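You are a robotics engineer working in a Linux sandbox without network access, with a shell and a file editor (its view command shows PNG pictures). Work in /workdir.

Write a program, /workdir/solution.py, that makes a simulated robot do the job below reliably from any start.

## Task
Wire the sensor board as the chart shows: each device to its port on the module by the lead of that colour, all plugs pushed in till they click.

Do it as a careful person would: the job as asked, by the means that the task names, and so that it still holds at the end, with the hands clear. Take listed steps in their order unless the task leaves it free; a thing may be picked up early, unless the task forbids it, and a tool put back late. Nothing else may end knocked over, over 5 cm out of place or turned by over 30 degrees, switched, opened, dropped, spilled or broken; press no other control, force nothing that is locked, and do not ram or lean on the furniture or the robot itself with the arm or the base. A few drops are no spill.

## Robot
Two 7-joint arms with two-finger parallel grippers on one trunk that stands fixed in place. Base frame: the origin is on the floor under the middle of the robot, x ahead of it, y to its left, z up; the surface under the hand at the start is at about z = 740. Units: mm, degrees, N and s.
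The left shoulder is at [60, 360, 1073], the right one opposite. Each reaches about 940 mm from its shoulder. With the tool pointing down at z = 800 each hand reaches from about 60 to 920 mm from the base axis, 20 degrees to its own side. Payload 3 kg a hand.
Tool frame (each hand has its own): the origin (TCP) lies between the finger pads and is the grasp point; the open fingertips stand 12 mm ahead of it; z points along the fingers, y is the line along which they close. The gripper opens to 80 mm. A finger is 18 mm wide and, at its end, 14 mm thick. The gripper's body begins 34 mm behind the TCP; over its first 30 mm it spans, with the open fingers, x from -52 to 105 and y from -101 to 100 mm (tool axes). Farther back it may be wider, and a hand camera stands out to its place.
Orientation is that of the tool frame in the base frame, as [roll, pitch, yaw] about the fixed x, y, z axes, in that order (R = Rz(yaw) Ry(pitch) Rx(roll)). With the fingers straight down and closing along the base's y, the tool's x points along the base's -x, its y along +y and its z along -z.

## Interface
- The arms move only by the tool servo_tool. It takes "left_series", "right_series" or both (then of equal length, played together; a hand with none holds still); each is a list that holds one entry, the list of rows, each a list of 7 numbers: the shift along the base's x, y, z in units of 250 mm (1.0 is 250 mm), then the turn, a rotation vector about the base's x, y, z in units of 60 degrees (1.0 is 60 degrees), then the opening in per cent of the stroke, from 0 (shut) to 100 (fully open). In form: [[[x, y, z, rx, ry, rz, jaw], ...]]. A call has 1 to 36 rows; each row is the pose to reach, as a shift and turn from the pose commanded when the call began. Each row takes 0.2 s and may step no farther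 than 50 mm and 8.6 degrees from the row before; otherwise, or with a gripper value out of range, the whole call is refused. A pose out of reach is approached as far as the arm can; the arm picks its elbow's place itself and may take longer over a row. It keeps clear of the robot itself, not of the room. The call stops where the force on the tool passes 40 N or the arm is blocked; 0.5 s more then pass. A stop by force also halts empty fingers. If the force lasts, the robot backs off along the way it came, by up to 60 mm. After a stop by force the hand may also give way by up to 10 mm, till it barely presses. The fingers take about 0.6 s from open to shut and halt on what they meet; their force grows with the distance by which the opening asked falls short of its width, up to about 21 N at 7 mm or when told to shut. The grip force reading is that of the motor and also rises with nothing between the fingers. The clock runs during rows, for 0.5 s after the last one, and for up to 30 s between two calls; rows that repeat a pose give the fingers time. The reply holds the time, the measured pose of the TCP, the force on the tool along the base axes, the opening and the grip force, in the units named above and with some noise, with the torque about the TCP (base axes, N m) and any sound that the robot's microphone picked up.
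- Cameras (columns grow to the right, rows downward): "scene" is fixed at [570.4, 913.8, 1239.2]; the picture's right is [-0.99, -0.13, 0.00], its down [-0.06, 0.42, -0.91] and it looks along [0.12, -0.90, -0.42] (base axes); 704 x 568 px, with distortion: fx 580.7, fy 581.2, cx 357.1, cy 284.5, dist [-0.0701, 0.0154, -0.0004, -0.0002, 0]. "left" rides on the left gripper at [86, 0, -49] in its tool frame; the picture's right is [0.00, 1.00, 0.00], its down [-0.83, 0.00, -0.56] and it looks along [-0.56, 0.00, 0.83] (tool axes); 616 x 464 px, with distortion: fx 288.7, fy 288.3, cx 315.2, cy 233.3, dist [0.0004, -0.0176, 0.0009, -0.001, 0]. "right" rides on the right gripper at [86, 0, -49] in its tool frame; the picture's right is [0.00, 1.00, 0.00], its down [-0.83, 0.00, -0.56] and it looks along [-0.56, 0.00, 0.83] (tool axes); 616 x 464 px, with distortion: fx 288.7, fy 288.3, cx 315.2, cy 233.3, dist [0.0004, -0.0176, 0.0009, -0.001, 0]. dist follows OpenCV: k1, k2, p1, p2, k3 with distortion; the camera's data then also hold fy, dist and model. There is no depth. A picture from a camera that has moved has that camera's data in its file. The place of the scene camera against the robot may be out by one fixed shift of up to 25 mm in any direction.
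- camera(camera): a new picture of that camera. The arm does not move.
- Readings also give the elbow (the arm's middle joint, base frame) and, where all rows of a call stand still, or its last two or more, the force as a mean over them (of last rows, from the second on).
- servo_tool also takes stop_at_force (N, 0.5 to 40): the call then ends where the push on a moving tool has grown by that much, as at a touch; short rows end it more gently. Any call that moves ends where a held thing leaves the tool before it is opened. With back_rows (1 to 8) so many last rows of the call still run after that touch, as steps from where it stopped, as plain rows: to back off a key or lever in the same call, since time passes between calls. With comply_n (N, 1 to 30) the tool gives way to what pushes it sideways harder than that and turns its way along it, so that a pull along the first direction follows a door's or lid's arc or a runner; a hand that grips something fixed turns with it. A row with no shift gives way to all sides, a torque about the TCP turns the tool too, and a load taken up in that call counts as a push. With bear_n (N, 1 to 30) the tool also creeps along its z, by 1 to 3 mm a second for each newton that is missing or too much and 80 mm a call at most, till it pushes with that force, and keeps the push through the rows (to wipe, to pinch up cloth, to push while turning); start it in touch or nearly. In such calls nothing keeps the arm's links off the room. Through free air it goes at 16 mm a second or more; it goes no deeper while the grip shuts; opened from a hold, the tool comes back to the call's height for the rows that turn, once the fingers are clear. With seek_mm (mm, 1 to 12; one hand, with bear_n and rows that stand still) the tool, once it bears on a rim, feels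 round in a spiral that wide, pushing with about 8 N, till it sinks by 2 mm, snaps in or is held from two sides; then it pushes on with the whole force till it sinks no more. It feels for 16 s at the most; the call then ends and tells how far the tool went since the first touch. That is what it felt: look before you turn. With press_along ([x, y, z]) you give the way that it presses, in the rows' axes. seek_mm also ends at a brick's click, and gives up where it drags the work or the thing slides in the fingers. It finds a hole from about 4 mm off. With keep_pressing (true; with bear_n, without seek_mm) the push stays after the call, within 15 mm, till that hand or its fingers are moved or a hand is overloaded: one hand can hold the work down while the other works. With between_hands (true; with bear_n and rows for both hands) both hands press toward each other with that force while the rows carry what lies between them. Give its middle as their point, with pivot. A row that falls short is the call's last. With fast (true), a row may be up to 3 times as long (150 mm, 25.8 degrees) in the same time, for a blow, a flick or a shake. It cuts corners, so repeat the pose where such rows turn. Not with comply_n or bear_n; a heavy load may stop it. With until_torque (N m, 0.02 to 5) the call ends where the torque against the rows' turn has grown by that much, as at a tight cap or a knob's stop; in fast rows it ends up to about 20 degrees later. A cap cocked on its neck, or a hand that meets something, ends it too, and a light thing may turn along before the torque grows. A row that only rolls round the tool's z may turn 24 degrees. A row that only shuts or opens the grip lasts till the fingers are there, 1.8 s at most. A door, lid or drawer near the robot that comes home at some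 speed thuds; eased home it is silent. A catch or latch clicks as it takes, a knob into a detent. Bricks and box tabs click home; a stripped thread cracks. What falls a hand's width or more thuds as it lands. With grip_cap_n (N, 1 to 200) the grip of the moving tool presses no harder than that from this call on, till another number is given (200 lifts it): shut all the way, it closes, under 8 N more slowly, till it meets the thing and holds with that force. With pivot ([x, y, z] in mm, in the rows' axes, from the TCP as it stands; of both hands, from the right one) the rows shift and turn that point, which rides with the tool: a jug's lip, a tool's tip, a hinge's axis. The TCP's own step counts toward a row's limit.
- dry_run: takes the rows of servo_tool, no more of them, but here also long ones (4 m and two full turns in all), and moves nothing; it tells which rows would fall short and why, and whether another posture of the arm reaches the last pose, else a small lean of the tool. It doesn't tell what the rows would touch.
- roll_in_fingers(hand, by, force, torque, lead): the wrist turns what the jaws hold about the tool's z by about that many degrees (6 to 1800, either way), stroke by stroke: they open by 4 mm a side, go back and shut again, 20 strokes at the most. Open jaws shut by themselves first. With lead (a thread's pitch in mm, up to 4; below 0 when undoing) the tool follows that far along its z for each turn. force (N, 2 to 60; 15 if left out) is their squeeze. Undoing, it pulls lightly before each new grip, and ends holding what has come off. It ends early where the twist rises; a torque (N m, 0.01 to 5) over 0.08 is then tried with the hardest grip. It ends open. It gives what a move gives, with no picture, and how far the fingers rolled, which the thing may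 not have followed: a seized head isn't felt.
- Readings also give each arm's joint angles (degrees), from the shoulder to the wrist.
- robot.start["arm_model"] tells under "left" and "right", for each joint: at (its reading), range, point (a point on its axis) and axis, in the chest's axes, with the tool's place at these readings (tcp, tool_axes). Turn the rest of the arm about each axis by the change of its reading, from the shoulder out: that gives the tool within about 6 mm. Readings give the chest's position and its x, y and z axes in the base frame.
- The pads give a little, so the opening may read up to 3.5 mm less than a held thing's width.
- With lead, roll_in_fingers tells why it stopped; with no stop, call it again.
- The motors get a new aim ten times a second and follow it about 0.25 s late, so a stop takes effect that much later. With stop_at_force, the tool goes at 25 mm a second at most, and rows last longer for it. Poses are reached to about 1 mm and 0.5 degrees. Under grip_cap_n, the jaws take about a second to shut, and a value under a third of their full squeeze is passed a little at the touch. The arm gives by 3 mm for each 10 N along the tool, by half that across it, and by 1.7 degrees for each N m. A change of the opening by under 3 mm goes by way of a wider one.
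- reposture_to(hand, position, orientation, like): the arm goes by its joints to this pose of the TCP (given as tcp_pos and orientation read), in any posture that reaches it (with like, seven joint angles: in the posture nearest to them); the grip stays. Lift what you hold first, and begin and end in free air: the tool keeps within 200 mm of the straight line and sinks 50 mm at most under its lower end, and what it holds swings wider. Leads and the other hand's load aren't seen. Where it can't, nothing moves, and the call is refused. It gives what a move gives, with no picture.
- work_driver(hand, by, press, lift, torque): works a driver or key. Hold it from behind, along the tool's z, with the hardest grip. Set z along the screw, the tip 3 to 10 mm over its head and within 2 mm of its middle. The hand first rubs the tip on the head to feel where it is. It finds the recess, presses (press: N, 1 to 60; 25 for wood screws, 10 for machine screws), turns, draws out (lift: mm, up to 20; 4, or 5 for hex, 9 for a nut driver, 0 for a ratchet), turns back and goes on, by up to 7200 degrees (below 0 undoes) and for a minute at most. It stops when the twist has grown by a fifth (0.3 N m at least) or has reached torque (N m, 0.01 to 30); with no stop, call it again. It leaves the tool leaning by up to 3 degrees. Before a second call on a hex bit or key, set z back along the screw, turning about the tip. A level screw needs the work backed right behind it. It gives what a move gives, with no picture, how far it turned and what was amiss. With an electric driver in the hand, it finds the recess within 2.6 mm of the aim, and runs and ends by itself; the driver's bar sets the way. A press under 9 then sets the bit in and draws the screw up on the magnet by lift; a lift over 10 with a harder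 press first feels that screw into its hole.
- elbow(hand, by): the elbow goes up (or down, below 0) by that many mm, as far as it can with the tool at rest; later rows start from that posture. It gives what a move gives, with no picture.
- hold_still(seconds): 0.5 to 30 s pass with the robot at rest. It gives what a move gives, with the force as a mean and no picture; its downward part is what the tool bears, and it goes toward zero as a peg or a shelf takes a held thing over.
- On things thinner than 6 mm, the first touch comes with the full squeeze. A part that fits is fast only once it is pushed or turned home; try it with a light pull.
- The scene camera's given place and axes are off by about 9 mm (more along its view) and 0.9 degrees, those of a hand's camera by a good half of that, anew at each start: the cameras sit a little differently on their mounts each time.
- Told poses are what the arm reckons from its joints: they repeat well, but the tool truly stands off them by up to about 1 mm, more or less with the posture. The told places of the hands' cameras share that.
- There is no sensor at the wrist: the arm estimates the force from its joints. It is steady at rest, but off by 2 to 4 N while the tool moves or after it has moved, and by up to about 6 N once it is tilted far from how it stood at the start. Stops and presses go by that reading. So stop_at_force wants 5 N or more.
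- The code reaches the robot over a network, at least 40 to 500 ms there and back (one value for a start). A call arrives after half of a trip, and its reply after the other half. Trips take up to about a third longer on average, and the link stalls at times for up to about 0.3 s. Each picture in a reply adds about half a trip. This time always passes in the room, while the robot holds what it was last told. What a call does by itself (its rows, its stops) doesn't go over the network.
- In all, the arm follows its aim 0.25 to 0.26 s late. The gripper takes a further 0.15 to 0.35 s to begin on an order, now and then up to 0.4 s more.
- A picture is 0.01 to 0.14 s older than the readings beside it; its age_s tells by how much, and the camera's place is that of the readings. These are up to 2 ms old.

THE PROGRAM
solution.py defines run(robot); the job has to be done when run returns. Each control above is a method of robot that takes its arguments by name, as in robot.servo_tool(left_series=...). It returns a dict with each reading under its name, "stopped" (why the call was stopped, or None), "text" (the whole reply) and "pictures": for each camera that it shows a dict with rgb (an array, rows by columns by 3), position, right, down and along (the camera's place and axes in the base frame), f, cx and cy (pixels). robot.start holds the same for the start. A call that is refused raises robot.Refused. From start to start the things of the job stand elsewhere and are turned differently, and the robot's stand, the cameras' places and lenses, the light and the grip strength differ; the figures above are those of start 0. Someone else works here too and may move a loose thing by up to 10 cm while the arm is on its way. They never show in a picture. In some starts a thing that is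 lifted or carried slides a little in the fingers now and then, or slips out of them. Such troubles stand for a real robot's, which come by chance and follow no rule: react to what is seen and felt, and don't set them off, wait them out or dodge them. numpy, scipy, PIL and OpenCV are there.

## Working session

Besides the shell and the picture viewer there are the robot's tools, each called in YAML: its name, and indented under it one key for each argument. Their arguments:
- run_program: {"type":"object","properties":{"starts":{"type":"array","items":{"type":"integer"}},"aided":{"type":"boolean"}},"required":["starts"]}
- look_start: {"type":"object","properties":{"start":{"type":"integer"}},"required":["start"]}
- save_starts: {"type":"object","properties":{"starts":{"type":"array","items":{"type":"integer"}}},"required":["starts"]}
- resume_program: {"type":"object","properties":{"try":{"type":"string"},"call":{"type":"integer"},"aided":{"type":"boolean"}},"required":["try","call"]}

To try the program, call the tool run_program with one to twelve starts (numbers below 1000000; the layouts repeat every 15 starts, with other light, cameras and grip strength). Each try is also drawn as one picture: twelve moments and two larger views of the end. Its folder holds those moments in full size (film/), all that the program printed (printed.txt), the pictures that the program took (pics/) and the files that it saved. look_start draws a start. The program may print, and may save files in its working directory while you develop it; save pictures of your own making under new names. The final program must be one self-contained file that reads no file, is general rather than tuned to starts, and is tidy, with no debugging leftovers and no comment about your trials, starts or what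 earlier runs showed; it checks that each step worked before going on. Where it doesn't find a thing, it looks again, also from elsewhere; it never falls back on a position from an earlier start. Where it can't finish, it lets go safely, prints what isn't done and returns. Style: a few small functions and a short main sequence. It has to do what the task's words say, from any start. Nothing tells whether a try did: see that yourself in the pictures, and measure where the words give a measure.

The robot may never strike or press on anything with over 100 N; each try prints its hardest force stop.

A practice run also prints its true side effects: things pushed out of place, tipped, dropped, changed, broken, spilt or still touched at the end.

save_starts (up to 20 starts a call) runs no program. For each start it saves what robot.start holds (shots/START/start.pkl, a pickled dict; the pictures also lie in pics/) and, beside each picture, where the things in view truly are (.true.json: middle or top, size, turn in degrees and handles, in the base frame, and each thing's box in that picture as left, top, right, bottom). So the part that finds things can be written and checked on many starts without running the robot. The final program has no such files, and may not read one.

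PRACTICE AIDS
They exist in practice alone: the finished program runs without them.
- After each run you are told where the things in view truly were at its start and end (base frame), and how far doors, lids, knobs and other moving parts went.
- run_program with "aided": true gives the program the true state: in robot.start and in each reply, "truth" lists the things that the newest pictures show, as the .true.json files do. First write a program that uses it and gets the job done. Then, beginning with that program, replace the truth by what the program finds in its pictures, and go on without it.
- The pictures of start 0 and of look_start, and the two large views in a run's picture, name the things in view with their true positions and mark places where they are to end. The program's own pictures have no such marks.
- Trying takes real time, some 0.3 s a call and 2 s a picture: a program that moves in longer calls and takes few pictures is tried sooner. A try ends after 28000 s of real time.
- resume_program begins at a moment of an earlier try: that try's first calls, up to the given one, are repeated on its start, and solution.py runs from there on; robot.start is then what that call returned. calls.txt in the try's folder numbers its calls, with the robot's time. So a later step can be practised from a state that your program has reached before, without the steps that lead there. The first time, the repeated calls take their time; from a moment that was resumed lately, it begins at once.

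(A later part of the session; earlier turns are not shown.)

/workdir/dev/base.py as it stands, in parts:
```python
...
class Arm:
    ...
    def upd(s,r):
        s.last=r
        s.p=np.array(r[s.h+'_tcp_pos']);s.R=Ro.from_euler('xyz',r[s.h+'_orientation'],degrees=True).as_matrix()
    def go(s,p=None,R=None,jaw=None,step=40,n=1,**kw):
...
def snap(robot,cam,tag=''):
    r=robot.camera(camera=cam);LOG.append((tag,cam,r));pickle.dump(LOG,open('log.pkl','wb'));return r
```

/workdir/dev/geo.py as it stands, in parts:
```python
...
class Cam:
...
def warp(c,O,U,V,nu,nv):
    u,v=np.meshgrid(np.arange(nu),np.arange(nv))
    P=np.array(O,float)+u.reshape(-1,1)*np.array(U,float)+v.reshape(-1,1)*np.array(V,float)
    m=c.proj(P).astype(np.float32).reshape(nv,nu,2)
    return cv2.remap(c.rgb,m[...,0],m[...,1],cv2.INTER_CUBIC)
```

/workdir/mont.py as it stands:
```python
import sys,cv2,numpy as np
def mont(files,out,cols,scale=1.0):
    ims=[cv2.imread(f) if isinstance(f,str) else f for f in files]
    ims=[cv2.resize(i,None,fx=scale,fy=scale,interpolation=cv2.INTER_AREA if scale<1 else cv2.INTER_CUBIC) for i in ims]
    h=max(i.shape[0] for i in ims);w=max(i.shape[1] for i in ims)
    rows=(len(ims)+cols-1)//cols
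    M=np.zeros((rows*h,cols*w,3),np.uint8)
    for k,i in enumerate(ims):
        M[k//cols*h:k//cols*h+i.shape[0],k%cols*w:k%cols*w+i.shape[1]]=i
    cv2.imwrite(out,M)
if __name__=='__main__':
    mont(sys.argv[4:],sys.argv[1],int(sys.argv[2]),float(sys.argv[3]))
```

run_program:
  starts: [0]

```text
start 0: the program ran to its end; ended at 38 s after 27 calls; force stops 0; side effects: green lead a is still touched; picture: runs/004_start0/film.png
truly, at the start (base frame, mm): yellow lead middle [762.0, 215.0, 743.0]; yellow plug middle [797.0, 444.0, 747.0], turned 158.0 degrees; yellow plug middle [708.0, -11.0, 747.0], turned 155.0 degrees; green lead middle [557.0, 108.0, 743.0]; green plug middle [560.0, 340.0, 747.0], turned 166.0 degrees; green plug middle [553.0, -124.0, 747.0], turned 165.0 degrees; purple lead middle [758.0, 74.0, 744.0]; purple plug middle [727.0, 304.0, 747.0], turned 13.0 degrees; purple plug middle [756.0, -158.0, 747.0], turned 179.0 degrees; orange lead middle [601.0, 20.0, 743.0]; orange plug middle [601.0, 252.0, 747.0], turned 155.0 degrees; orange plug middle [599.0, -213.0, 747.0], turned 167.0 degrees; black lead middle [647.0, 84.0, 743.0]; black plug middle [660.0, 316.0, 747.0], turned 164.0 degrees; black plug middle [633.0, -148.0, 747.0], turned 162.0 degrees
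truly, at the end (base frame, mm): yellow lead middle [762.0, 215.0, 743.0]; yellow plug middle [797.0, 444.0, 747.0], turned 158.0 degrees; green lead middle [552.0, 303.0, 706.0]; green plug middle [742.0, 303.0, 789.0], turned -1.0 degrees; green plug middle [481.0, 301.0, 514.0], turned -143.0 degrees; purple lead middle [758.0, 74.0, 744.0]; purple plug middle [727.0, 304.0, 747.0], turned 13.0 degrees; orange lead middle [601.0, 20.0, 743.0]; orange plug middle [601.0, 252.0, 747.0], turned 155.0 degrees; black lead middle [647.0, 84.0, 743.0]; black plug middle [660.0, 316.0, 747.0], turned 164.0 degrees
l [560. 331. 900.] -> [559.8 331.4 900. ] ae 0.1  4.7 F [1.0, -1.3, -0.9] gap 36.4 0.0 []
l [560. 331. 775.] -> [559.9 331.7 774.7] ae 0.2  6.3 F [-0.6, -0.8, -0.4] gap 36.4 0.0 []
l [560.  331.  756.5] -> [560.3 331.  756.4] ae 0.2  8.2 F [0.7, -1.9, -0.7] gap 36.4 0.0 []
l [560.  331.  756.5] -> [560.3 331.  756.5] ae 0.2  9.7 F [1.0, -1.3, -1.0] gap 13.9 20.9 []
l [560. 331. 830.] -> [559.8 331.5 829.7] ae 0.1  11.4 F [0.9, 0.1, -1.9] gap 13.9 20.8 []
l [660.  301.4 830. ] -> [660.5 301.7 830.7] ae 0.2  15.3 F [-0.9, -0.1, 0.8] gap 13.9 21.1 []
l [700.  301.4 799. ] -> [699.8 301.7 798.8] ae 0.1  18.1 F [-0.4, 2.3, 2.7] gap 13.9 20.9 []
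r [600. 100. 900.] -> [599.7 100.3 900.5] ae 0.4  21.5 F [0.5, 0.3, 0.2] gap 79.9 0.0 []
r [620. 130. 810.] -> [619.9 130.4 810.4] ae 0.2  23.0 F [1.7, -0.9, 0.0] gap 79.9 0.0 []
l [719.  301.4 799. ] -> [718.4 303.  799.9] ae 0.2  24.5 F [0.3, 0.9, 0.8] gap 13.9 20.7 []
l [722.  301.4 799. ] -> [720.3 302.6 798.5] ae 0.6  27.1 F [-1.5, 1.5, 1.7] gap 13.9 20.9 []
l [725.  301.4 799. ] -> [722.9 302.7 798.2] ae 0.6  28.6 F [-0.5, -0.4, -0.6] gap 13.9 20.7 []
l [728.  301.4 799. ] -> [723.9 303.  798.4] ae 0.6  29.9 F [-1.2, 0.4, -0.9] gap 13.9 20.7 []
l [731.  301.4 799. ] -> [726.6 302.7 798.5] ae 0.8  31.3 F [-1.4, -0.3, 0.4] gap 13.9 20.8 []
l [734.  301.4 799. ] -> [728.6 302.9 797.5] ae 1.4  32.9 F [-0.7, -0.8, 2.7] gap 13.9 21.1 []
l [737.  301.4 799. ] -> [730.4 302.9 797.8] ae 1.3  34.3 F [-5.7, -1.0, 0.2] gap 13.9 21.5 []
l [740.  301.4 799. ] -> [731.9 303.  797.7] ae 1.3  35.7 F [-7.0, -1.6, 0.5] gap 13.9 20.8 []
l [743.  301.4 799. ] -> [733.  303.2 797.8] ae 1.6  37.1 F [-8.5, -1.4, 0.4] gap 13.9 21.2 []
```

```bash
cd /workdir; ls runs/004_start0/pics/*.png | tail -9 | xargs python3 mont.py v/a.png 3 0.9; ls runs/004_start0/film; python3 mont.py v/b.png 1 0.75 runs/004_start0/film.png
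```

```text
00_0s.png
01_6s.png
02_6s.png
03_11s.png
04_18s.png
05_18s.png
06_23s.png
07_23s.png
08_29s.png
09_34s.png
10_34s.png
11_38s.png
```

View /workdir/v/a.png

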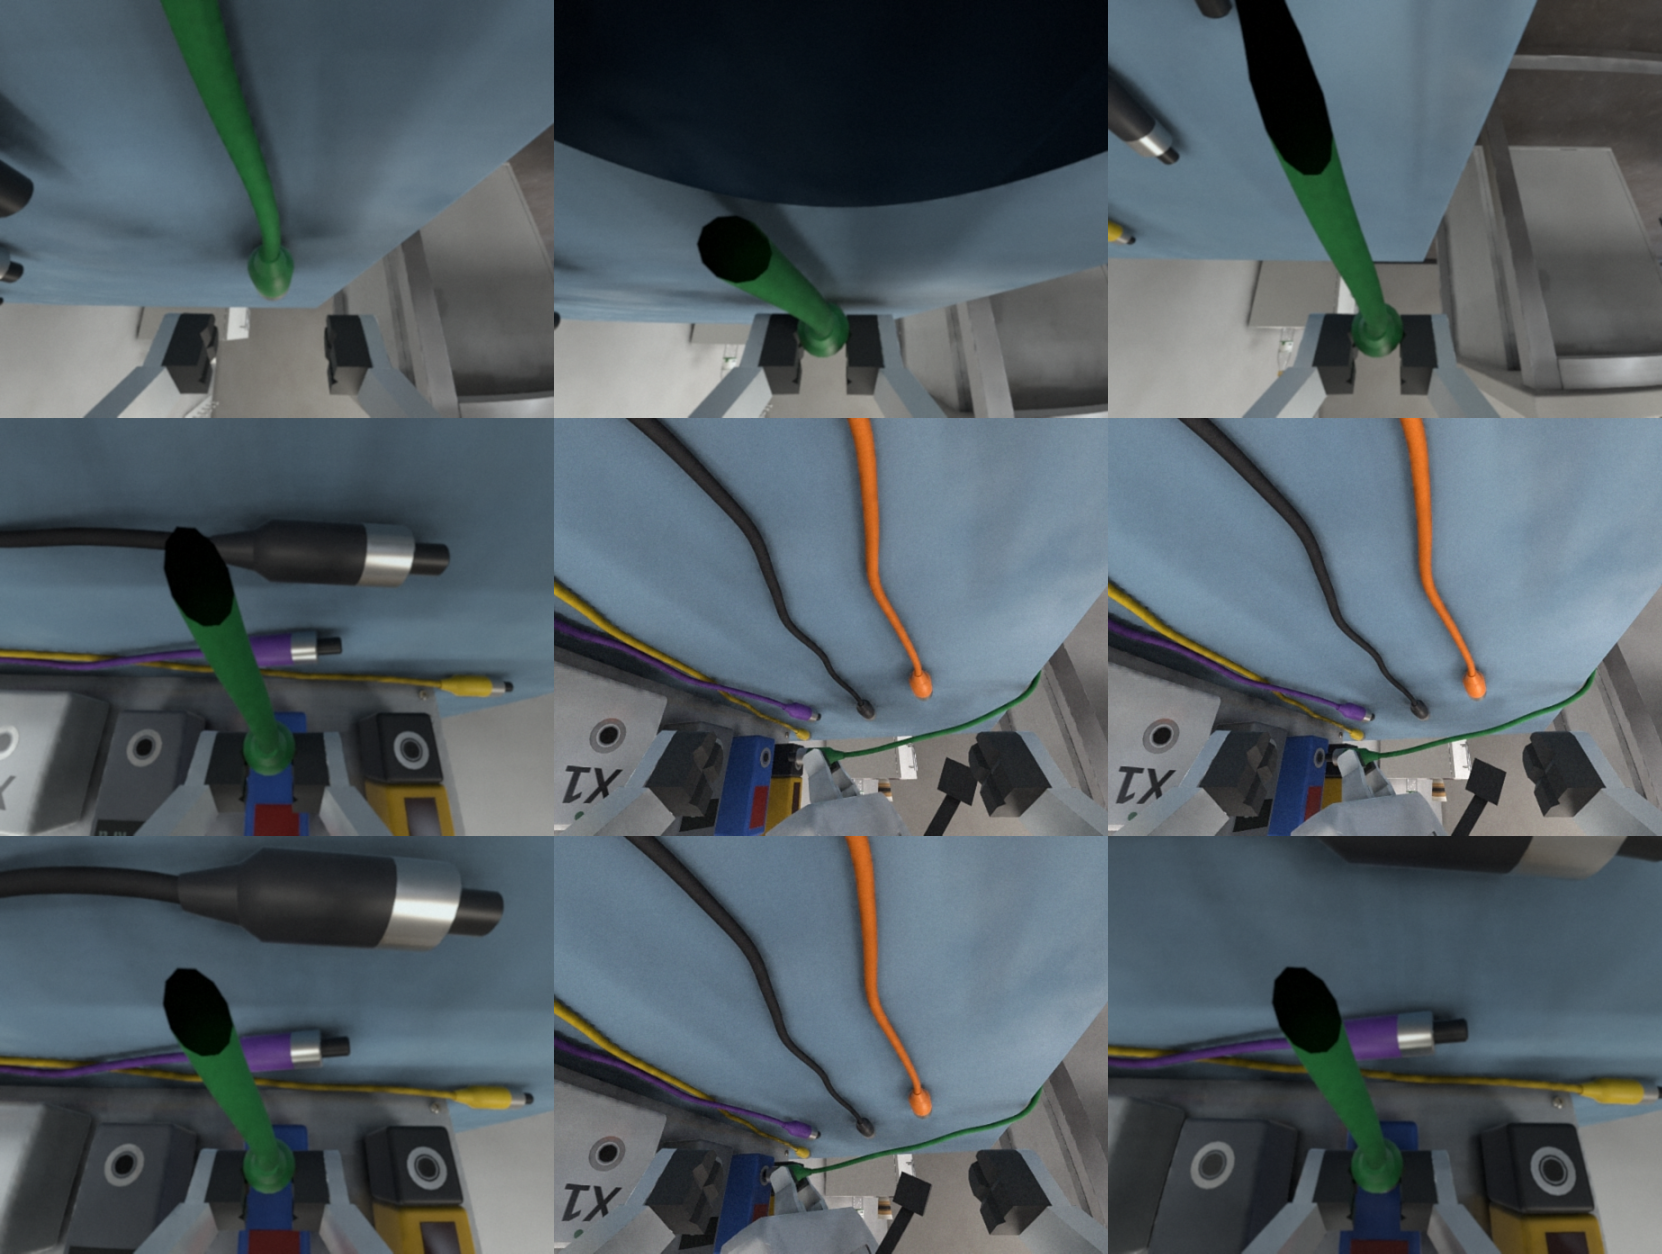

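View /workdir/v/b.png

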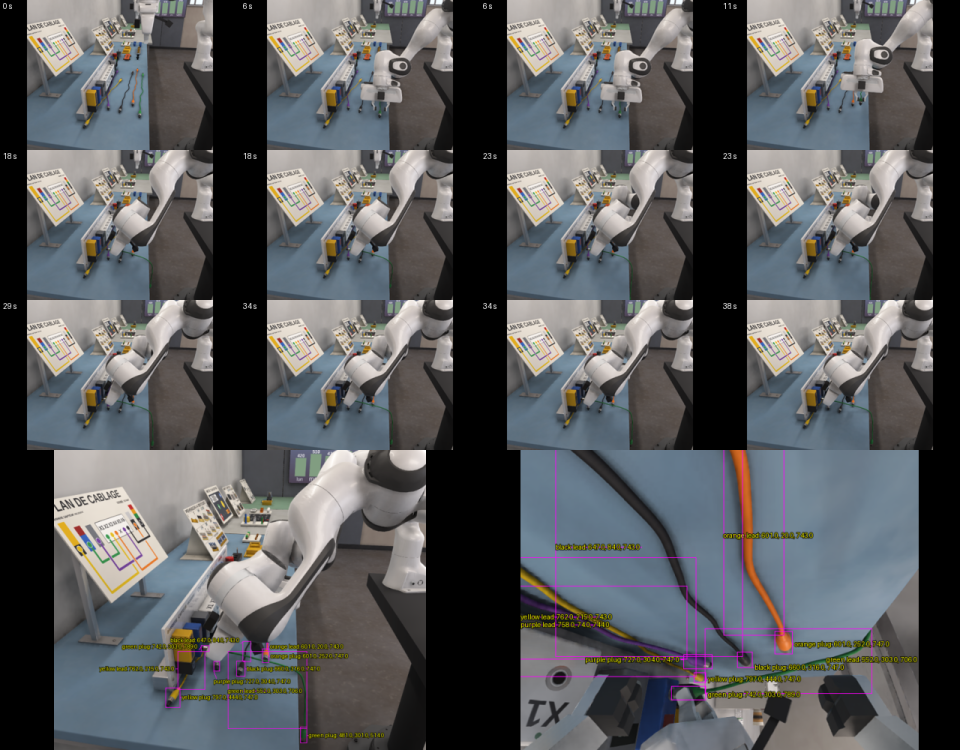

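```bash
cd /workdir; sed -n 12,18p runs/004_start0/calls.txt; cat > dev/e4.py <<'E'
def run(robot):
    robot.start=robot.hold_still(seconds=0.5)
    L=Arm(robot,'left');L.jaw=0
    for i in range(4):
        L.go(L.cp+[-3,0,0],n=3)
    for i in range(4):
        L.go(L.cp+[3,0,0],n=3)
    r=L.go(n=4,bear_n=15,seek_mm=5,press_along=[1,0,0]);print(r['text'])
    snap(robot,'right')
    r=L.go(n=10,bear_n=25,press_along=[1,0,0]);print(r['text'])
    snap(robot,'right')
    for i in range(4):
        L.go(L.cp+[-2,0,0],n=3)
    snap(robot,'right')
E
cat dev/base.py dev/e4.py > solution.py
```

```text
12 21.5 s servo_tool
13 23.0 s servo_tool
14 23.3 s camera
15 24.5 s servo_tool
16 24.8 s camera
17 25.3 s camera
18 27.1 s servo_tool
```

resume_program:
  try: "004_start0"
  call: 15

```text
start 0: the program ran to its end; ended at 59 s after 18 calls; force stops 0; side effects: green lead a is still touched; picture: runs/005_start0/film.png
truly, at the start (base frame, mm): yellow lead middle [762.0, 215.0, 743.0]; yellow plug middle [797.0, 444.0, 747.0], turned 158.0 degrees; yellow plug middle [708.0, -11.0, 747.0], turned 155.0 degrees; green lead middle [557.0, 108.0, 743.0]; green plug middle [560.0, 340.0, 747.0], turned 166.0 degrees; green plug middle [553.0, -124.0, 747.0], turned 165.0 degrees; purple lead middle [758.0, 74.0, 744.0]; purple plug middle [727.0, 304.0, 747.0], turned 13.0 degrees; purple plug middle [756.0, -158.0, 747.0], turned 179.0 degrees; orange lead middle [601.0, 20.0, 743.0]; orange plug middle [601.0, 252.0, 747.0], turned 155.0 degrees; orange plug middle [599.0, -213.0, 747.0], turned 167.0 degrees; black lead middle [647.0, 84.0, 743.0]; black plug middle [660.0, 316.0, 747.0], turned 164.0 degrees; black plug middle [633.0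, -148.0, 747.0], turned 162.0 degrees
truly, at the end (base frame, mm): yellow lead middle [762.0, 215.0, 743.0]; yellow plug middle [797.0, 444.0, 747.0], turned 158.0 degrees; yellow plug middle [708.0, -11.0, 747.0], turned 155.0 degrees; green lead middle [545.0, 302.0, 698.0]; green plug middle [723.0, 302.0, 789.0], turned 81.0 degrees; green plug middle [487.0, 302.0, 497.0], turned -152.0 degrees; purple lead middle [758.0, 74.0, 744.0]; purple plug middle [727.0, 304.0, 747.0], turned 13.0 degrees; purple plug middle [756.0, -158.0, 747.0], turned 179.0 degrees; orange lead middle [601.0, 20.0, 743.0]; orange plug middle [601.0, 252.0, 747.0], turned 155.0 degrees; orange plug middle [599.0, -213.0, 747.0], turned 167.0 degrees; black lead middle [647.0, 84.0, 743.0]; black plug middle [660.0, 316.0, 747.0], turned 164.0 degrees; black plug middle [633.0, -148.0, 747.0], turned 162.0 degrees
 38.0 F [-1.1, 0.1, 0.3] gap 13.9 21.3 []
l [718.2 302.  799.1] -> [720.8 301.9 798.9] ae 0.5  50.8 F [-0.3, 1.0, 1.9] gap 13.9 21.1 []
t: 50.8
left_tcp_pos: [720.8, 301.9, 798.9]
left_orientation: [-179.9, 30.6, -179.9]
left_force: [-0.3, 1.0, 1.9]
left_mean force: [-0.82, 0.89, 1.24]
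left_ft_torque: [-0.17, 0.24, 0.16]
left_finger_gap: 13.9
left_gripper_force: 21.1
left_joint angles: [-143.9, -59.6, 129.5, 95.0, -90.8, -32.8, 118.7]
left_elbow: [338.9, 235.0, 1188.1]
left hand out of reach, approached as far as the arm can: row 2, 3, 4 (row 2: joint 6, 7 at its end (1 is at the shoulder); short by 0.0 mm and 0.0 degrees)
right_tcp_pos: [619.7, 130.3, 809.8]
right_orientation: [-179.8, 25.0, -109.8]
right_force: [3.2, -2.6, -1.5]
right_mean force: [2.89, -2.8, -1.8]
right_ft_torque: [0.44, 0.19, 0.16]
right_finger_gap: 79.9
right_gripper_force: 0.1
right_joint angles: [23.5, 49.6, 19.0, 95.3, 0.6, 16.2, -37.3]
right_elbow: [315.9, -219.1, 1218.0]
left joints allow a turn about the tool's z of: [360.0, 0.0]
chest position: [0.0, -0.1, 1072.9]
chest axes: [[1.0, 0.0, 0.0], [0.0, 1.0, 0.0], [0.0, 0.0, 1.0]]
l [720.8 301.9 798.9] -> [720.7 303.3 797.8] ae 0.0  52.4 F [-0.4, 1.1, 2.2] gap 13.9 21.1 []
t: 52.4
left_tcp_pos: [720.7, 303.3, 797.8]
left_orientation: [-179.9, 30.6, -179.9]
left_force: [-0.4, 1.1, 2.2]
left_ft_torque: [-0.09, 0.17, 0.04]
left_finger_gap: 13.9
left_gripper_force: 21.1
left_joint angles: [-144.0, -59.6, 129.6, 95.1, -90.5, -32.8, 118.3]
left_elbow: [338.9, 236.0, 1187.0]
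left hand out of reach, approached as far as the arm can: row 1 (row 1: joint 6, 7 at its end (1 is at the shoulder); short by 0.0 mm and 0.0 degrees)
right_tcp_pos: [619.7, 130.3, 809.8]
right_orientation: [-179.8, 25.0, -109.8]
right_force: [3.3, -2.4, -1.1]
right_ft_torque: [0.43, 0.27, 0.17]
right_finger_gap: 79.9
right_gripper_force: 0.0
right_joint angles: [23.5, 49.6, 19.0, 95.3, 0.6, 16.2, -37.3]
right_elbow: [315.9, -219.1, 1218.0]
left joints allow a turn about the tool's z of: [360.0, 0.0]
chest position: [0.0, -0.1, 1072.9]
chest axes: [[1.0, 0.0, 0.0], [0.0, 1.0, 0.0], [0.0, 0.0, 1.0]]
l [718.7 303.3 797.8] -> [719.6 302.7 797.9] ae 0.0  54.3 F [-0.2, 1.5, 0.0] gap 13.9 20.5 []
l [716.7 303.3 797.8] -> [717.4 302.6 798.4] ae 0.5  55.7 F [-0.3, 1.6, -0.7] gap 13.9 20.6 []
l [714.7 303.3 797.8] -> [716.6 302.5 798.7] ae 0.5  57.3 F [0.7, 1.7, 0.3] gap 13.9 21.2 []
l [712.7 303.3 797.8] -> [714.4 302.8 798.2] ae 0.5  58.7 F [-0.6, 0.5, 0.5] gap 13.9 20.7 []
```

```bash
cd /workdir; cat > dev/kin.py <<'E'
import numpy as np,pickle
from scipy.spatial.transform import Rotation as Ro
from scipy.optimize import least_squares
np.set_printoptions(precision=0,suppress=True,linewidth=200)
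st=pickle.load(open('/workdir/shots/0/start.pkl','rb'))
def rot(yaw=0,tilt=0,roll=0):
    return (Ro.from_euler('z',yaw,degrees=True)*Ro.from_euler('x',roll,degrees=True)*Ro.from_euler('y',-tilt,degrees=True)).as_matrix()@np.diag([-1.,1,-1])
class Kin:
    def __init__(s,h):
        m=st['arm_model'][h];s.at=np.array(m['at']);s.pt=np.array(m['point'])+[0,0,1073];s.ax=np.array(m['axis']);s.ax/=np.linalg.norm(s.ax,axis=1)[:,None]
        s.tcp=np.array(m['tcp'])+[0,0,1073];s.R0=np.array(m['tool_axes']).T;s.lim=np.array(m['range'])
    def fk(s,q):
        Rs=Ro.from_rotvec(s.ax*np.radians(q-s.at)[:,None]).as_matrix()
        R=np.eye(3);t=np.zeros(3);P=[];A=[]
        for i in range(7):
            P.append(R@s.pt[i]+t);A.append(R@s.ax[i])
            t=t+R@(s.pt[i]-Rs[i]@s.pt[i]);R=R@Rs[i]
        p=R@s.tcp+t;P=np.array(P);A=np.array(A)
        return p,R@s.R0,P,np.r_[np.cross(A,p-P).T,A.T*300]
    def ik(s,p,R,q,it=60,clip=True):
        q=np.array(q,float)
        for _ in range(it):
            pp,RR,P,J=s.fk(q);e=np.r_[p-pp,Ro.from_matrix(R@RR.T).as_rotvec()*300]
            if np.linalg.norm(e)<.05:break
            d=np.degrees(J.T@np.linalg.solve(J@J.T+100*np.eye(6),e));q+=d*min(1,15/abs(d).max())
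            if clip:q=np.clip(q,s.lim[:,0],s.lim[:,1])
        return q,np.linalg.norm(e)
    def manifold(s,p,R,q0):
        q0,e=s.ik(p,R,q0,200);out=[q0]
        for sg in (1,-1):
            q=q0;n0=None
            for k in range(60):
                n=np.linalg.svd(s.fk(q)[3])[2][-1]
                n=n*(sg*np.sign(n[0]) if n0 is None else np.sign(n@n0));n0=n
                q,e=s.ik(p,R,q+8*n,clip=False)
                if (q<s.lim[:,0]).any() or (q>s.lim[:,1]).any():break
                out=out+[q] if sg>0 else [q]+out
        return out
if __name__=='__main__':
    K=Kin('left')
    print(K.fk(np.array([-143.9, -59.6, 129.5, 95.0, -90.8, -32.8, 118.7]))[:2])
    for p,R in [([560,331,756],rot(90,30)),([725,301,799],rot(0,30)),([725,64,799],rot(0,30)),([560,331,756],rot(90,18))]:
        print(p)
        for q in K.manifold(np.array(p),R,[8,30,-4,120,0,10,0])[::3]:
            f=K.fk(q);print('  ',q,f[2][3],'smin %.0f'%np.linalg.svd(f[3])[1][-1])
E
python3 dev/kin.py; grep -n "out of reach" runs/005_start0/printed.txt | head -3 | cut -c1-200; grep -A3 "^t: 50.8" -B6 runs/005_start0/printed.txt | cut -c1-200 | head -8
```

```text
(array([721., 302., 799.]), array([[-1., -0.,  1.],
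       [-0.,  1.,  0.],
       [-1., -0., -1.]]))
[560, 331, 756]
   [ 53.  41. -40. 130.  -7.  26. 115.] [ 256.  187. 1268.] smin 136
   [ 62.  47. -46. 130.  10.  26. 103.] [ 241.  151. 1247.] smin 148
   [ 69.  54. -51. 129.  27.  29.  91.] [ 222.  116. 1218.] smin 138
   [ 76.  63. -57. 128.  43.  35.  81.] [ 200.   84. 1178.] smin 130
   [ 83.  74. -63. 126.  58.  43.  72.] [ 173.   58. 1125.] smin 132
   [ 88.  87. -68. 124.  71.  55.  66.] [ 146.   45. 1059.] smin 141
[725, 301, 799]
   [ -64.   94.   78.  111. -124.   62.   57.] [ 272.  605. 1033.] smin 148
   [ -59.   79.   69.  110. -115.   50.   64.] [ 290.  590. 1104.] smin 128
   [ -52.   66.   59.  108. -108.   38.   69.] [ 305.  556. 1164.] smin 106
   [ -42.   55.   46.  107. -100.   26.   73.] [ 317.  511. 1208.] smin 83
   [-30.  48.  32. 107. -93.  16.  75.] [ 325.  463. 1234.] smin 63
   [-17.  43.  16. 107. -84.   7.  74.] [ 329.  418. 1248.] smin 46
   [ -5.  42.   2. 108. -73.   0.  69.] [ 331.  379. 1254.] smin 36
   [  4.  41.  -6. 111. -57.  -4.  58.] [ 330.  351. 1256.] smin 42
   [  8.  41.  -8. 114. -39.  -7.  43.] [ 328.  336. 1258.] smin 58
   [ 10.  41.  -8. 117. -21.  -7.  27.] [ 326.  326. 1259.] smin 73
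   [ 11.  41.  -6. 117.  -4.  -8.  11.] [ 325.  318. 1259.] smin 83
   [ 12.  41.  -4. 117.  14.  -8.  -5.] [ 324.  311. 1259.] smin 79
   [ 13.  41.  -3. 115.  32.  -7. -21.] [ 324.  302. 1257.] smin 64
   [ 16.  42.  -4. 113.  50.  -6. -37.] [ 323.  289. 1253.] smin 48
   [ 22.  43.  -9. 109.  67.  -2. -50.] [ 320.  268. 1249.] smin 37
   [ 33.  45. -21. 107.  81.   4. -58.] [ 311.  233. 1240.] smin 41
   [ 45.  50. -36. 107.  91.  13. -60.] [ 296.  191. 1222.] smin 58
   [ 56.  59. -49. 107.  99.  24. -58.] [ 277.  147. 1191.] smin 79
   [ 65.  70. -61. 108. 107.  36. -55.] [ 255.  108. 1142.] smin 102
   [ 72.  84. -71. 110. 114.  48. -49.] [ 233.   83. 1079.] smin 125
[725, 64, 799]
   [ -33.   98.   82.   97. -127.   72.   72.] [ 366.  460. 1020.] smin 151
   [ -29.   84.   72.   96. -116.   62.   77.] [ 375.  447. 1082.] smin 141
   [ -24.   71.   61.   95. -106.   51.   81.] [ 375.  419. 1136.] smin 126
   [-15.  61.  48.  94. -95.  40.  83.] [ 369.  382. 1177.] smin 110
   [ -5.  54.  33.  94. -85.  30.  83.] [ 358.  342. 1204.] smin 95
   [  6.  49.  18.  95. -73.  22.  81.] [ 346.  303. 1220.] smin 82
   [ 17.  47.   5.  96. -60.  15.  76.] [ 333.  267. 1227.] smin 74
   [ 27.  47.  -7.  99. -45.  10.  67.] [ 319.  236. 1229.] smin 76
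   [ 35.  48. -14. 101. -28.   7.  55.] [ 306.  210. 1227.] smin 86
   [ 42.  49. -19. 102. -10.   5.  42.] [ 294.  188. 1223.] smin 101
   [ 47.  50. -23. 102.   8.   5.  27.] [ 283.  169. 1216.] smin 107
   [ 52.  53. -27. 101.  27.   7.  14.] [ 270.  149. 1206.] smin 96
   [ 59.  56. -33.  99.  45.  10.   1.] [ 255.  127. 1192.] smin 85
   [ 66.  61. -42.  96.  61.  16.  -8.] [ 236.  103. 1170.] smin 82
   [ 73.  69. -53.  95.  76.  24. -14.] [ 213.   79. 1138.] smin 88
   [ 80.  80. -64.  94.  90.  35. -16.] [ 189.   60. 1093.] smin 102
   [ 85.  93. -75.  95. 101.  46. -14.] [ 168.   54. 1037.] smin 119
[560, 331, 756]
   [ 29.  32. -22. 132. -17.  22. 117.] [ 278.  273. 1300.] smin 111
   [ 40.  35. -30. 133.  -2.  21. 105.] [ 270.  238. 1291.] smin 124
   [ 50.  39. -38. 132.  15.  21.  93.] [ 260.  203. 1278.] smin 129
   [ 58.  44. -44. 131.  32.  24.  82.] [ 247.  166. 1258.] smin 122
   [ 67.  52. -51. 129.  47.  30.  71.] [ 229.  128. 1228.] smin 119
   [ 75.  62. -58. 128.  62.  39.  63.] [ 206.   90. 1184.] smin 123
   [ 82.  75. -66. 126.  74.  50.  58.] [ 180.   60. 1124.] smin 136
   [ 87.  89. -72. 126.  85.  64.  56.] [ 154.   48. 1053.] smin 151
20:left hand out of reach, approached as far as the arm can: row 2, 3, 4 (row 2: joint 6, 7 at its end (1 is at the shoulder); short by 0.0 mm and 0.0 degrees)
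43:left hand out of reach, approached as far as the arm can: row 1 (row 1: joint 6, 7 at its end (1 is at the shoulder); short by 0.0 mm and 0.0 degrees)
l [706.2 302.  799.1] -> [707.  301.8 799.1] ae 0.1  31.5 F [1.5, 0.9, 0.0] gap 13.9 20.9 []
l [709.2 302.  799.1] -> [710.1 302.3 798.9] ae 0.1  32.9 F [-0.2, -1.0, 1.7] gap 13.9 21.3 []
l [712.2 302.  799.1] -> [712.8 301.9 799.1] ae 0.1  34.4 F [-2.4, -1.1, 0.5] gap 13.9 20.7 []
l [715.2 302.  799.1] -> [715.9 302.2 799. ] ae 0.0  35.8 F [-3.0, 0.0, 0.6] gap 13.9 20.9 []
l [718.2 302.  799.1] -> [718.8 301.4 798.9] ae 0.0  38.0 F [-1.1, 0.1, 0.3] gap 13.9 21.3 []
l [718.2 302.  799.1] -> [720.8 301.9 798.9] ae 0.5  50.8 F [-0.3, 1.0, 1.9] gap 13.9 21.1 []
t: 50.8
left_tcp_pos: [720.8, 301.9, 798.9]
```

```bash
cd /workdir; cat > /tmp/t.py <<'E'
import sys;sys.path.insert(0,'/workdir/dev')
from kin import *
K=Kin('right')
for p,R in [([553,-115,756],rot(-90,30)),([650,0,756],rot(-90,30)),([650,-250,756],rot(-90,30)),([725,148,799],rot(0,30))]:
    print(p)
    for q in K.manifold(np.array(p),R,[60,45,-40,120,0,20,90])[::3]:
        f=K.fk(q);print('  ',q,f[2][3],f[2][5],'smin %.0f'%np.linalg.svd(f[3])[1][-1])
E
python3 /tmp/t.py
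```

```text
[553, -115, 756]
   [ 74.  52. -42. 112.  12.  47. 119.] [ 191. -101. 1222.] [476. -48. 957.] smin 131
   [ 83.  60. -52. 111.  27.  50. 109.] [ 160.  -71. 1188.] [470. -37. 950.] smin 132
   [ 91.  70. -60. 109.  42.  56. 101.] [ 129.  -48. 1142.] [467. -25. 943.] smin 133
   [ 96.  82. -68. 108.  56.  65.  94.] [ 102.  -36. 1086.] [465. -16. 938.] smin 137
   [100.  96. -76. 107.  69.  76.  89.] [  83.  -38. 1022.] [465. -10. 934.] smin 141
[650, 0, 756]
   [ 65.  74. -45.  66.  22.  72. 119.] [ 248.  -95. 1107.] [573.  67. 957.] smin 75
   [ 71.  81. -59.  65.  37.  76. 113.] [ 231.  -82. 1078.] [569.  74. 952.] smin 76
   [ 75.  90. -72.  64.  53.  82. 108.] [ 219.  -76. 1045.] [566.  80. 949.] smin 77
[650, -250, 756]
   [ 47.  49. -32. 106.  -6.  41. 117.] [ 287. -182. 1226.] [ 572. -181.  955.] smin 126
   [ 57.  55. -42. 106.  10.  42. 107.] [ 268. -145. 1203.] [ 566. -169.  948.] smin 128
   [ 65.  63. -51. 105.  26.  45.  97.] [ 248. -111. 1171.] [ 563. -156.  941.] smin 128
   [ 72.  72. -59. 104.  41.  50.  88.] [ 226.  -84. 1128.] [ 562. -144.  934.] smin 128
   [ 77.  84. -68. 102.  56.  59.  81.] [ 205.  -67. 1076.] [ 563. -135.  929.] smin 130
   [ 81.  97. -77. 101.  70.  69.  77.] [ 188.  -65. 1016.] [ 564. -129.  925.] smin 134
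[725, 148, 799]
   [   7.   96.   83.   58. -120.   69.   72.] [ 361. -243. 1029.] [598.  64. 965.] smin 78
   [   9.   87.   68.   57. -106.   62.   75.] [ 361. -234. 1056.] [601.  63. 967.] smin 77
   [ 13.  80.  53.  56. -91.  55.  76.] [ 356. -221. 1080.] [603.  63. 967.] smin 75
   [ 19.  74.  38.  57. -76.  48.  75.] [ 347. -206. 1098.] [602.  63. 967.] smin 74
   [ 26.  70.  23.  57. -60.  42.  72.] [ 335. -188. 1111.] [598.  64. 965.] smin 73
   [ 34.  67.   9.  59. -44.  37.  68.] [ 321. -169. 1119.] [593.  66. 962.] smin 73
   [ 42.  67.  -5.  60. -28.  33.  62.] [ 304. -149. 1122.] [586.  70. 958.] smin 74
   [ 50.  68. -17.  61. -11.  31.  54.] [ 287. -130. 1119.] [577.  77. 953.] smin 75
   [ 57.  71. -28.  61.   7.  30.  46.] [ 269. -112. 1109.] [568.  85. 948.] smin 75
   [ 63.  75. -40.  60.  25.  32.  38.] [ 253.  -97. 1094.] [561.  94. 943.] smin 74
   [ 68.  81. -51.  59.  43.  36.  31.] [ 239.  -87. 1073.] [556. 103. 940.] smin 73
   [ 72.  88. -64.  58.  60.  42.  26.] [ 228.  -81. 1049.] [553. 109. 939.] smin 73
   [ 75.  96. -78.  57.  76.  48.  23.] [ 220.  -80. 1024.] [552. 113. 938.] smin 73
```

```bash
cd /workdir; cat > /tmp/t.py <<'E'
import sys;sys.path.insert(0,'/workdir/dev')
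from kin import *
K=Kin('left')
for p,R in [([560,331,756],rot(-90,-30)),([640,130,756],rot(-90,-30)),([735,373,799],rot(180,-30)),([735,-61,799],rot(180,-30))]:
    print(p)
    for q in K.manifold(np.array(p),R,[30,45,-20,120,0,20,-120])[::4]:
        f=K.fk(q);print('  ',q,f[2][3],f[2][5],'smin %.0f'%np.linalg.svd(f[3])[1][-1])
from geo import *
L=pickle.load(open('/workdir/runs/002_start0/log.pkl','rb'))
P=[r['pictures'][c] for t,c,r in L]
cl=lambda i:Cam(P[i],np.array([3.33,-.76,8.9]),np.array([.04,0,-.43]))
cr=lambda i:Cam(P[i],np.array([-3.74,1.41,15.2]),np.array([-0.44,0.11,-0.18]))
ims=[]
for c in [cl(1),cr(10)]:
    for x in (763,808):
        y0=420 if c.o[1]>0 else 60
        im=warp(c,(x,y0,920),(0,-.5,0),(0,0,-.5),720,380)[...,::-1].copy()
        for z in range(740,921,20):cv2.line(im,(0,(920-z)*2),(720 if z%100==0 else 15,(920-z)*2),(0,255,255),1)
        for y in range(-300,421,20):cv2.line(im,((y0-y)*2,380),((y0-y)*2,340 if y%100==0 else 370),(0,255,255),1)
        ims.append(im)
cv2.imwrite('/workdir/v/a.png',np.vstack([np.hstack(ims[:2]),np.hstack(ims[2:])]))
E
sed -i 's/cr(10)/cr(11)/; s/cr(11)\]/cr(10 if L[10][1]=="right" else 11)]/' /tmp/t.py; python3 /tmp/t.py
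```

```text
[560, 331, 756]
   [ -62.   96.   79.  125. -115.  112.  -28.] [ 276.  600. 1025.] [518. 295. 974.] smin 164
   [ -57.   76.   71.  124. -101.   94.  -24.] [ 296.  580. 1124.] [525. 297. 976.] smin 165
   [-48.  58.  60. 124. -88.  77. -23.] [ 307.  527. 1208.] [526. 298. 976.] smin 156
   [-34.  43.  44. 124. -77.  61. -24.] [ 308.  458. 1262.] [524. 297. 975.] smin 147
   [-16.  35.  25. 125. -66.  50. -28.] [ 304.  393. 1288.] [519. 295. 974.] smin 135
   [  4.  32.   5. 126. -55.  41. -34.] [ 296.  338. 1297.] [511. 291. 972.] smin 122
   [ 23.  33. -14. 128. -42.  34. -41.] [ 286.  285. 1296.] [502. 285. 968.] smin 114
   [ 41.  36. -30. 129. -25.  29. -52.] [ 272.  232. 1286.] [491. 274. 962.] smin 119
   [ 55.  42. -41. 130.  -4.  26. -67.] [ 254.  181. 1265.] [479. 258. 953.] smin 139
   [ 65.  50. -49. 130.  18.  27. -83.] [ 232.  134. 1234.] [473. 237. 941.] smin 144
   [ 75.  61. -56. 128.  41.  33. -98.] [ 204.   89. 1186.] [473. 217. 929.] smin 131
   [  84.   76.  -64.  126.   60.   45. -109.] [ 169.   55. 1115.] [477. 203. 921.] smin 133
   [  91.   94.  -71.  124.   77.   61. -115.] [ 133.   46. 1023.] [480. 195. 916.] smin 147
[640, 130, 756]
   [ -25.   99.   85.   91. -111.  113.  -25.] [ 377.  414. 1019.] [603.  95. 975.] smin 134
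   [-21.  82.  71.  90. -93.  99. -23.] [ 384.  400. 1090.] [606.  97. 976.] smin 130
   [-13.  67.  54.  90. -77.  85. -24.] [ 377.  364. 1151.] [605.  96. 976.] smin 124
   [ -1.  56.  36.  91. -61.  72. -28.] [ 361.  317. 1193.] [599.  94. 974.] smin 120
   [ 14.  50.  17.  93. -45.  63. -34.] [ 339.  266. 1215.] [591.  90. 972.] smin 118
   [ 30.  48.  -3.  94. -29.  56. -42.] [ 313.  217. 1222.] [582.  84. 968.] smin 116
   [ 46.  51. -21.  95. -12.  52. -51.] [ 284.  169. 1214.] [571.  74. 963.] smin 115
   [ 60.  57. -38.  95.   8.  52. -63.] [ 252.  123. 1189.] [562.  61. 955.] smin 115
   [ 72.  68. -52.  94.  28.  56. -75.] [ 219.   85. 1147.] [555.  47. 947.] smin 116
   [ 80.  81. -66.  92.  48.  65. -85.] [ 189.   60. 1087.] [552.  34. 940.] smin 119
   [ 85.  97. -79.  91.  67.  77. -91.] [ 169.   57. 1016.] [552.  25. 934.] smin 123
[735, 373, 799]
   [ -70.   96.   78.  109. -122.   59. -131.] [ 244.  626. 1025.] [581. 439. 949.] smin 144
   [ -63.   76.   66.  107. -111.   43. -123.] [ 270.  606. 1117.] [590. 447. 954.] smin 116
   [ -52.   60.   51.  106. -100.   27. -118.] [ 294.  557. 1186.] [596. 451. 958.] smin 85
   [ -37.   49.   32.  105.  -89.   13. -116.] [ 314.  497. 1226.] [598. 452. 959.] smin 58
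   [ -21.   44.   13.  107.  -74.    2. -120.] [ 326.  442. 1244.] [593. 449. 956.] smin 40
   [ -10.   42.    2.  110.  -53.   -4. -135.] [ 330.  404. 1251.] [578. 435. 947.] smin 47
   [  -5.   42.   -1.  114.  -30.   -6. -155.] [ 330.  385. 1254.] [562. 410. 938.] smin 67
   [  -3.   41.    1.  116.   -6.   -7. -176.] [ 330.  372. 1256.] [555. 378. 934.] smin 83
   [  -1.   41.    3.  115.   18.   -7. -198.] [ 331.  361. 1256.] [559. 346. 936.] smin 76
[735, -61, 799]
   [ -11.   97.   84.   76. -124.   72. -107.] [ 382.  338. 1025.] [609.  23. 966.] smin 118
   [  -7.   82.   66.   75. -107.   60. -102.] [ 384.  321. 1084.] [616.  25. 969.] smin 113
   [   2.   70.   48.   74.  -89.   47. -100.] [ 374.  290. 1129.] [618.  26. 970.] smin 105
   [  13.   62.   28.   75.  -71.   37. -102.] [ 357.  253. 1158.] [615.  25. 969.] smin 98
   [  25.   58.    9.   77.  -52.   28. -108.] [ 335.  215. 1172.] [608.  23. 964.] smin 93
   [  38.   57.   -7.   79.  -31.   22. -119.] [ 312.  179. 1175.] [595.  16. 957.] smin 97
   [  48.   59.  -20.   81.   -7.   19. -132.] [ 288.  146. 1169.] [580.   4. 949.] smin 108
   [  58.   63.  -31.   80.   17.   20. -147.] [ 264.  118. 1153.] [568. -13. 941.] smin 108
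   [  66.   69.  -43.   78.   40.   24. -160.] [ 239.   92. 1127.] [560. -31. 937.] smin 99
   [  74.   79.  -57.   76.   63.   32. -169.] [ 215.   73. 1089.] [557. -44. 935.] smin 96
   [  79.   92.  -73.   75.   83.   44. -173.] [ 195.   65. 1040.] [556. -50. 935.] smin 101
```

View /workdir/v/a.png

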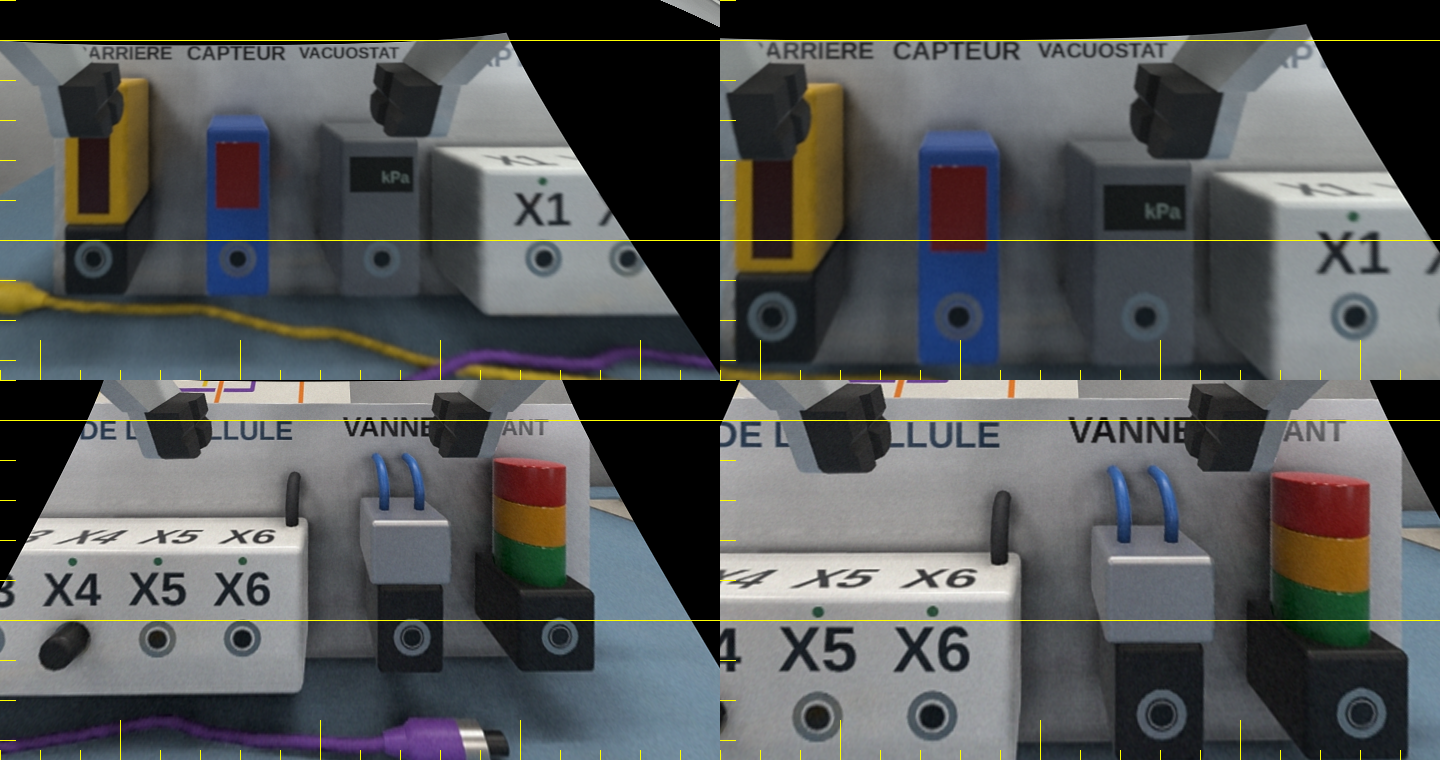

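```bash
cd /workdir; cat >> dev/base.py <<'E'
def hp(head,tilt=32): return rot(head+180,-tilt)
def repose(a,p,R,like):
    r=a.r.reposture_to(hand=a.h,position=[float(v) for v in p],orientation=[float(v) for v in Ro.from_matrix(R).as_euler('xyz',degrees=True)],like=like);a.upd(r);a.cp=np.array(p,float);a.cR=R
    print(a.h,'repose',a.p,r['t'],r['stopped'],r[a.h+'_joint angles'])
def both(L,pl,Rl,Q,pr,Rr):
    ds=[(np.array(p)-a.cp,Ro.from_matrix(R@a.cR.T).as_rotvec(degrees=True),a) for a,p,R in ((L,pl,Rl),(Q,pr,Rr))]
    n=int(np.ceil(max(max(np.linalg.norm(d)/30,np.linalg.norm(rv)/6) for d,rv,a in ds)))
    r=L.r.servo_tool(**{a.h+'_series':[[[float(v) for v in [*(d*k/n/250),*(rv*k/n/60),a.jaw]] for k in range(1,n+1)]] for d,rv,a in ds})
    for a,p,R in ((L,pl,Rl),(Q,pr,Rr)):
        a.upd(r);a.cp=np.array(p,float);a.cR=R;print('both',a.p,r['t'],r['stopped'],r[a.h+'_joint angles'],r[a.h+'_force'])
def tell(r):
    print('   >>',[l for l in r['text'].split('\n') if not l.startswith(('left_','right_','t:','chest','left joints','right joints'))])
E
cat > dev/e5.py <<'E'
def run(robot):
    L=Arm(robot,'left');Q=Arm(robot,'right')
    repose(L,[560,331,880],hp(90),[23,30,-14,128,-42,34,-41])
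    repose(Q,[553,-115,880],hp(-90),[30,45,-3,100,-29,56,-42])
    for a,p in ((L,[560,331]),(Q,[553,-115])):
        a.go([*p,790],jaw=40);snap(robot,a.h)
        a.go([*p,762]);a.go([*p,756.5],step=2)
        a.go(jaw=0);snap(robot,a.h)
    both(L,[570,320,860],hp(85),Q,[570,-100,860],hp(-85))
    both(L,[660,301.4,860],hp(0),Q,[620,20,860],hp(-20))
    snap(robot,'scene')
    L.go([700,301.4,799]);snap(robot,'left')
    L.go([718,301.4,799]);snap(robot,'left')
    r=L.go(n=4,bear_n=15,seek_mm=5,press_along=[1,0,0]);tell(r)
    snap(robot,'left')
    r=L.go(n=10,bear_n=25,press_along=[1,0,0]);tell(r)
    for i in range(4):
        L.go(L.cp+[-1.5,0,0],n=2)
    L.go(L.p);L.go(jaw=35);L.go(L.cp+[-30,0,50]);L.go([600,450,900]);print(L.last['left_joint angles'])
    Q.go([660,148.5,860],hp(0));Q.go([700,148.5,799]);snap(robot,'right');print(Q.last['right_joint angles'])
    Q.go([718,148.5,799]);snap(robot,'right')
    for i in range(10):
        Q.go(Q.cp+[2.5,0,0],n=2,stop_at_force=30)
    snap(robot,'right')
    Q.go(Q.p);Q.go(jaw=35);Q.go(Q.cp+[-30,0,50]);Q.go([600,-50,900]);snap(robot,'scene')
E
cat dev/base.py dev/e5.py > solution.py
```

```text
(no output)
```

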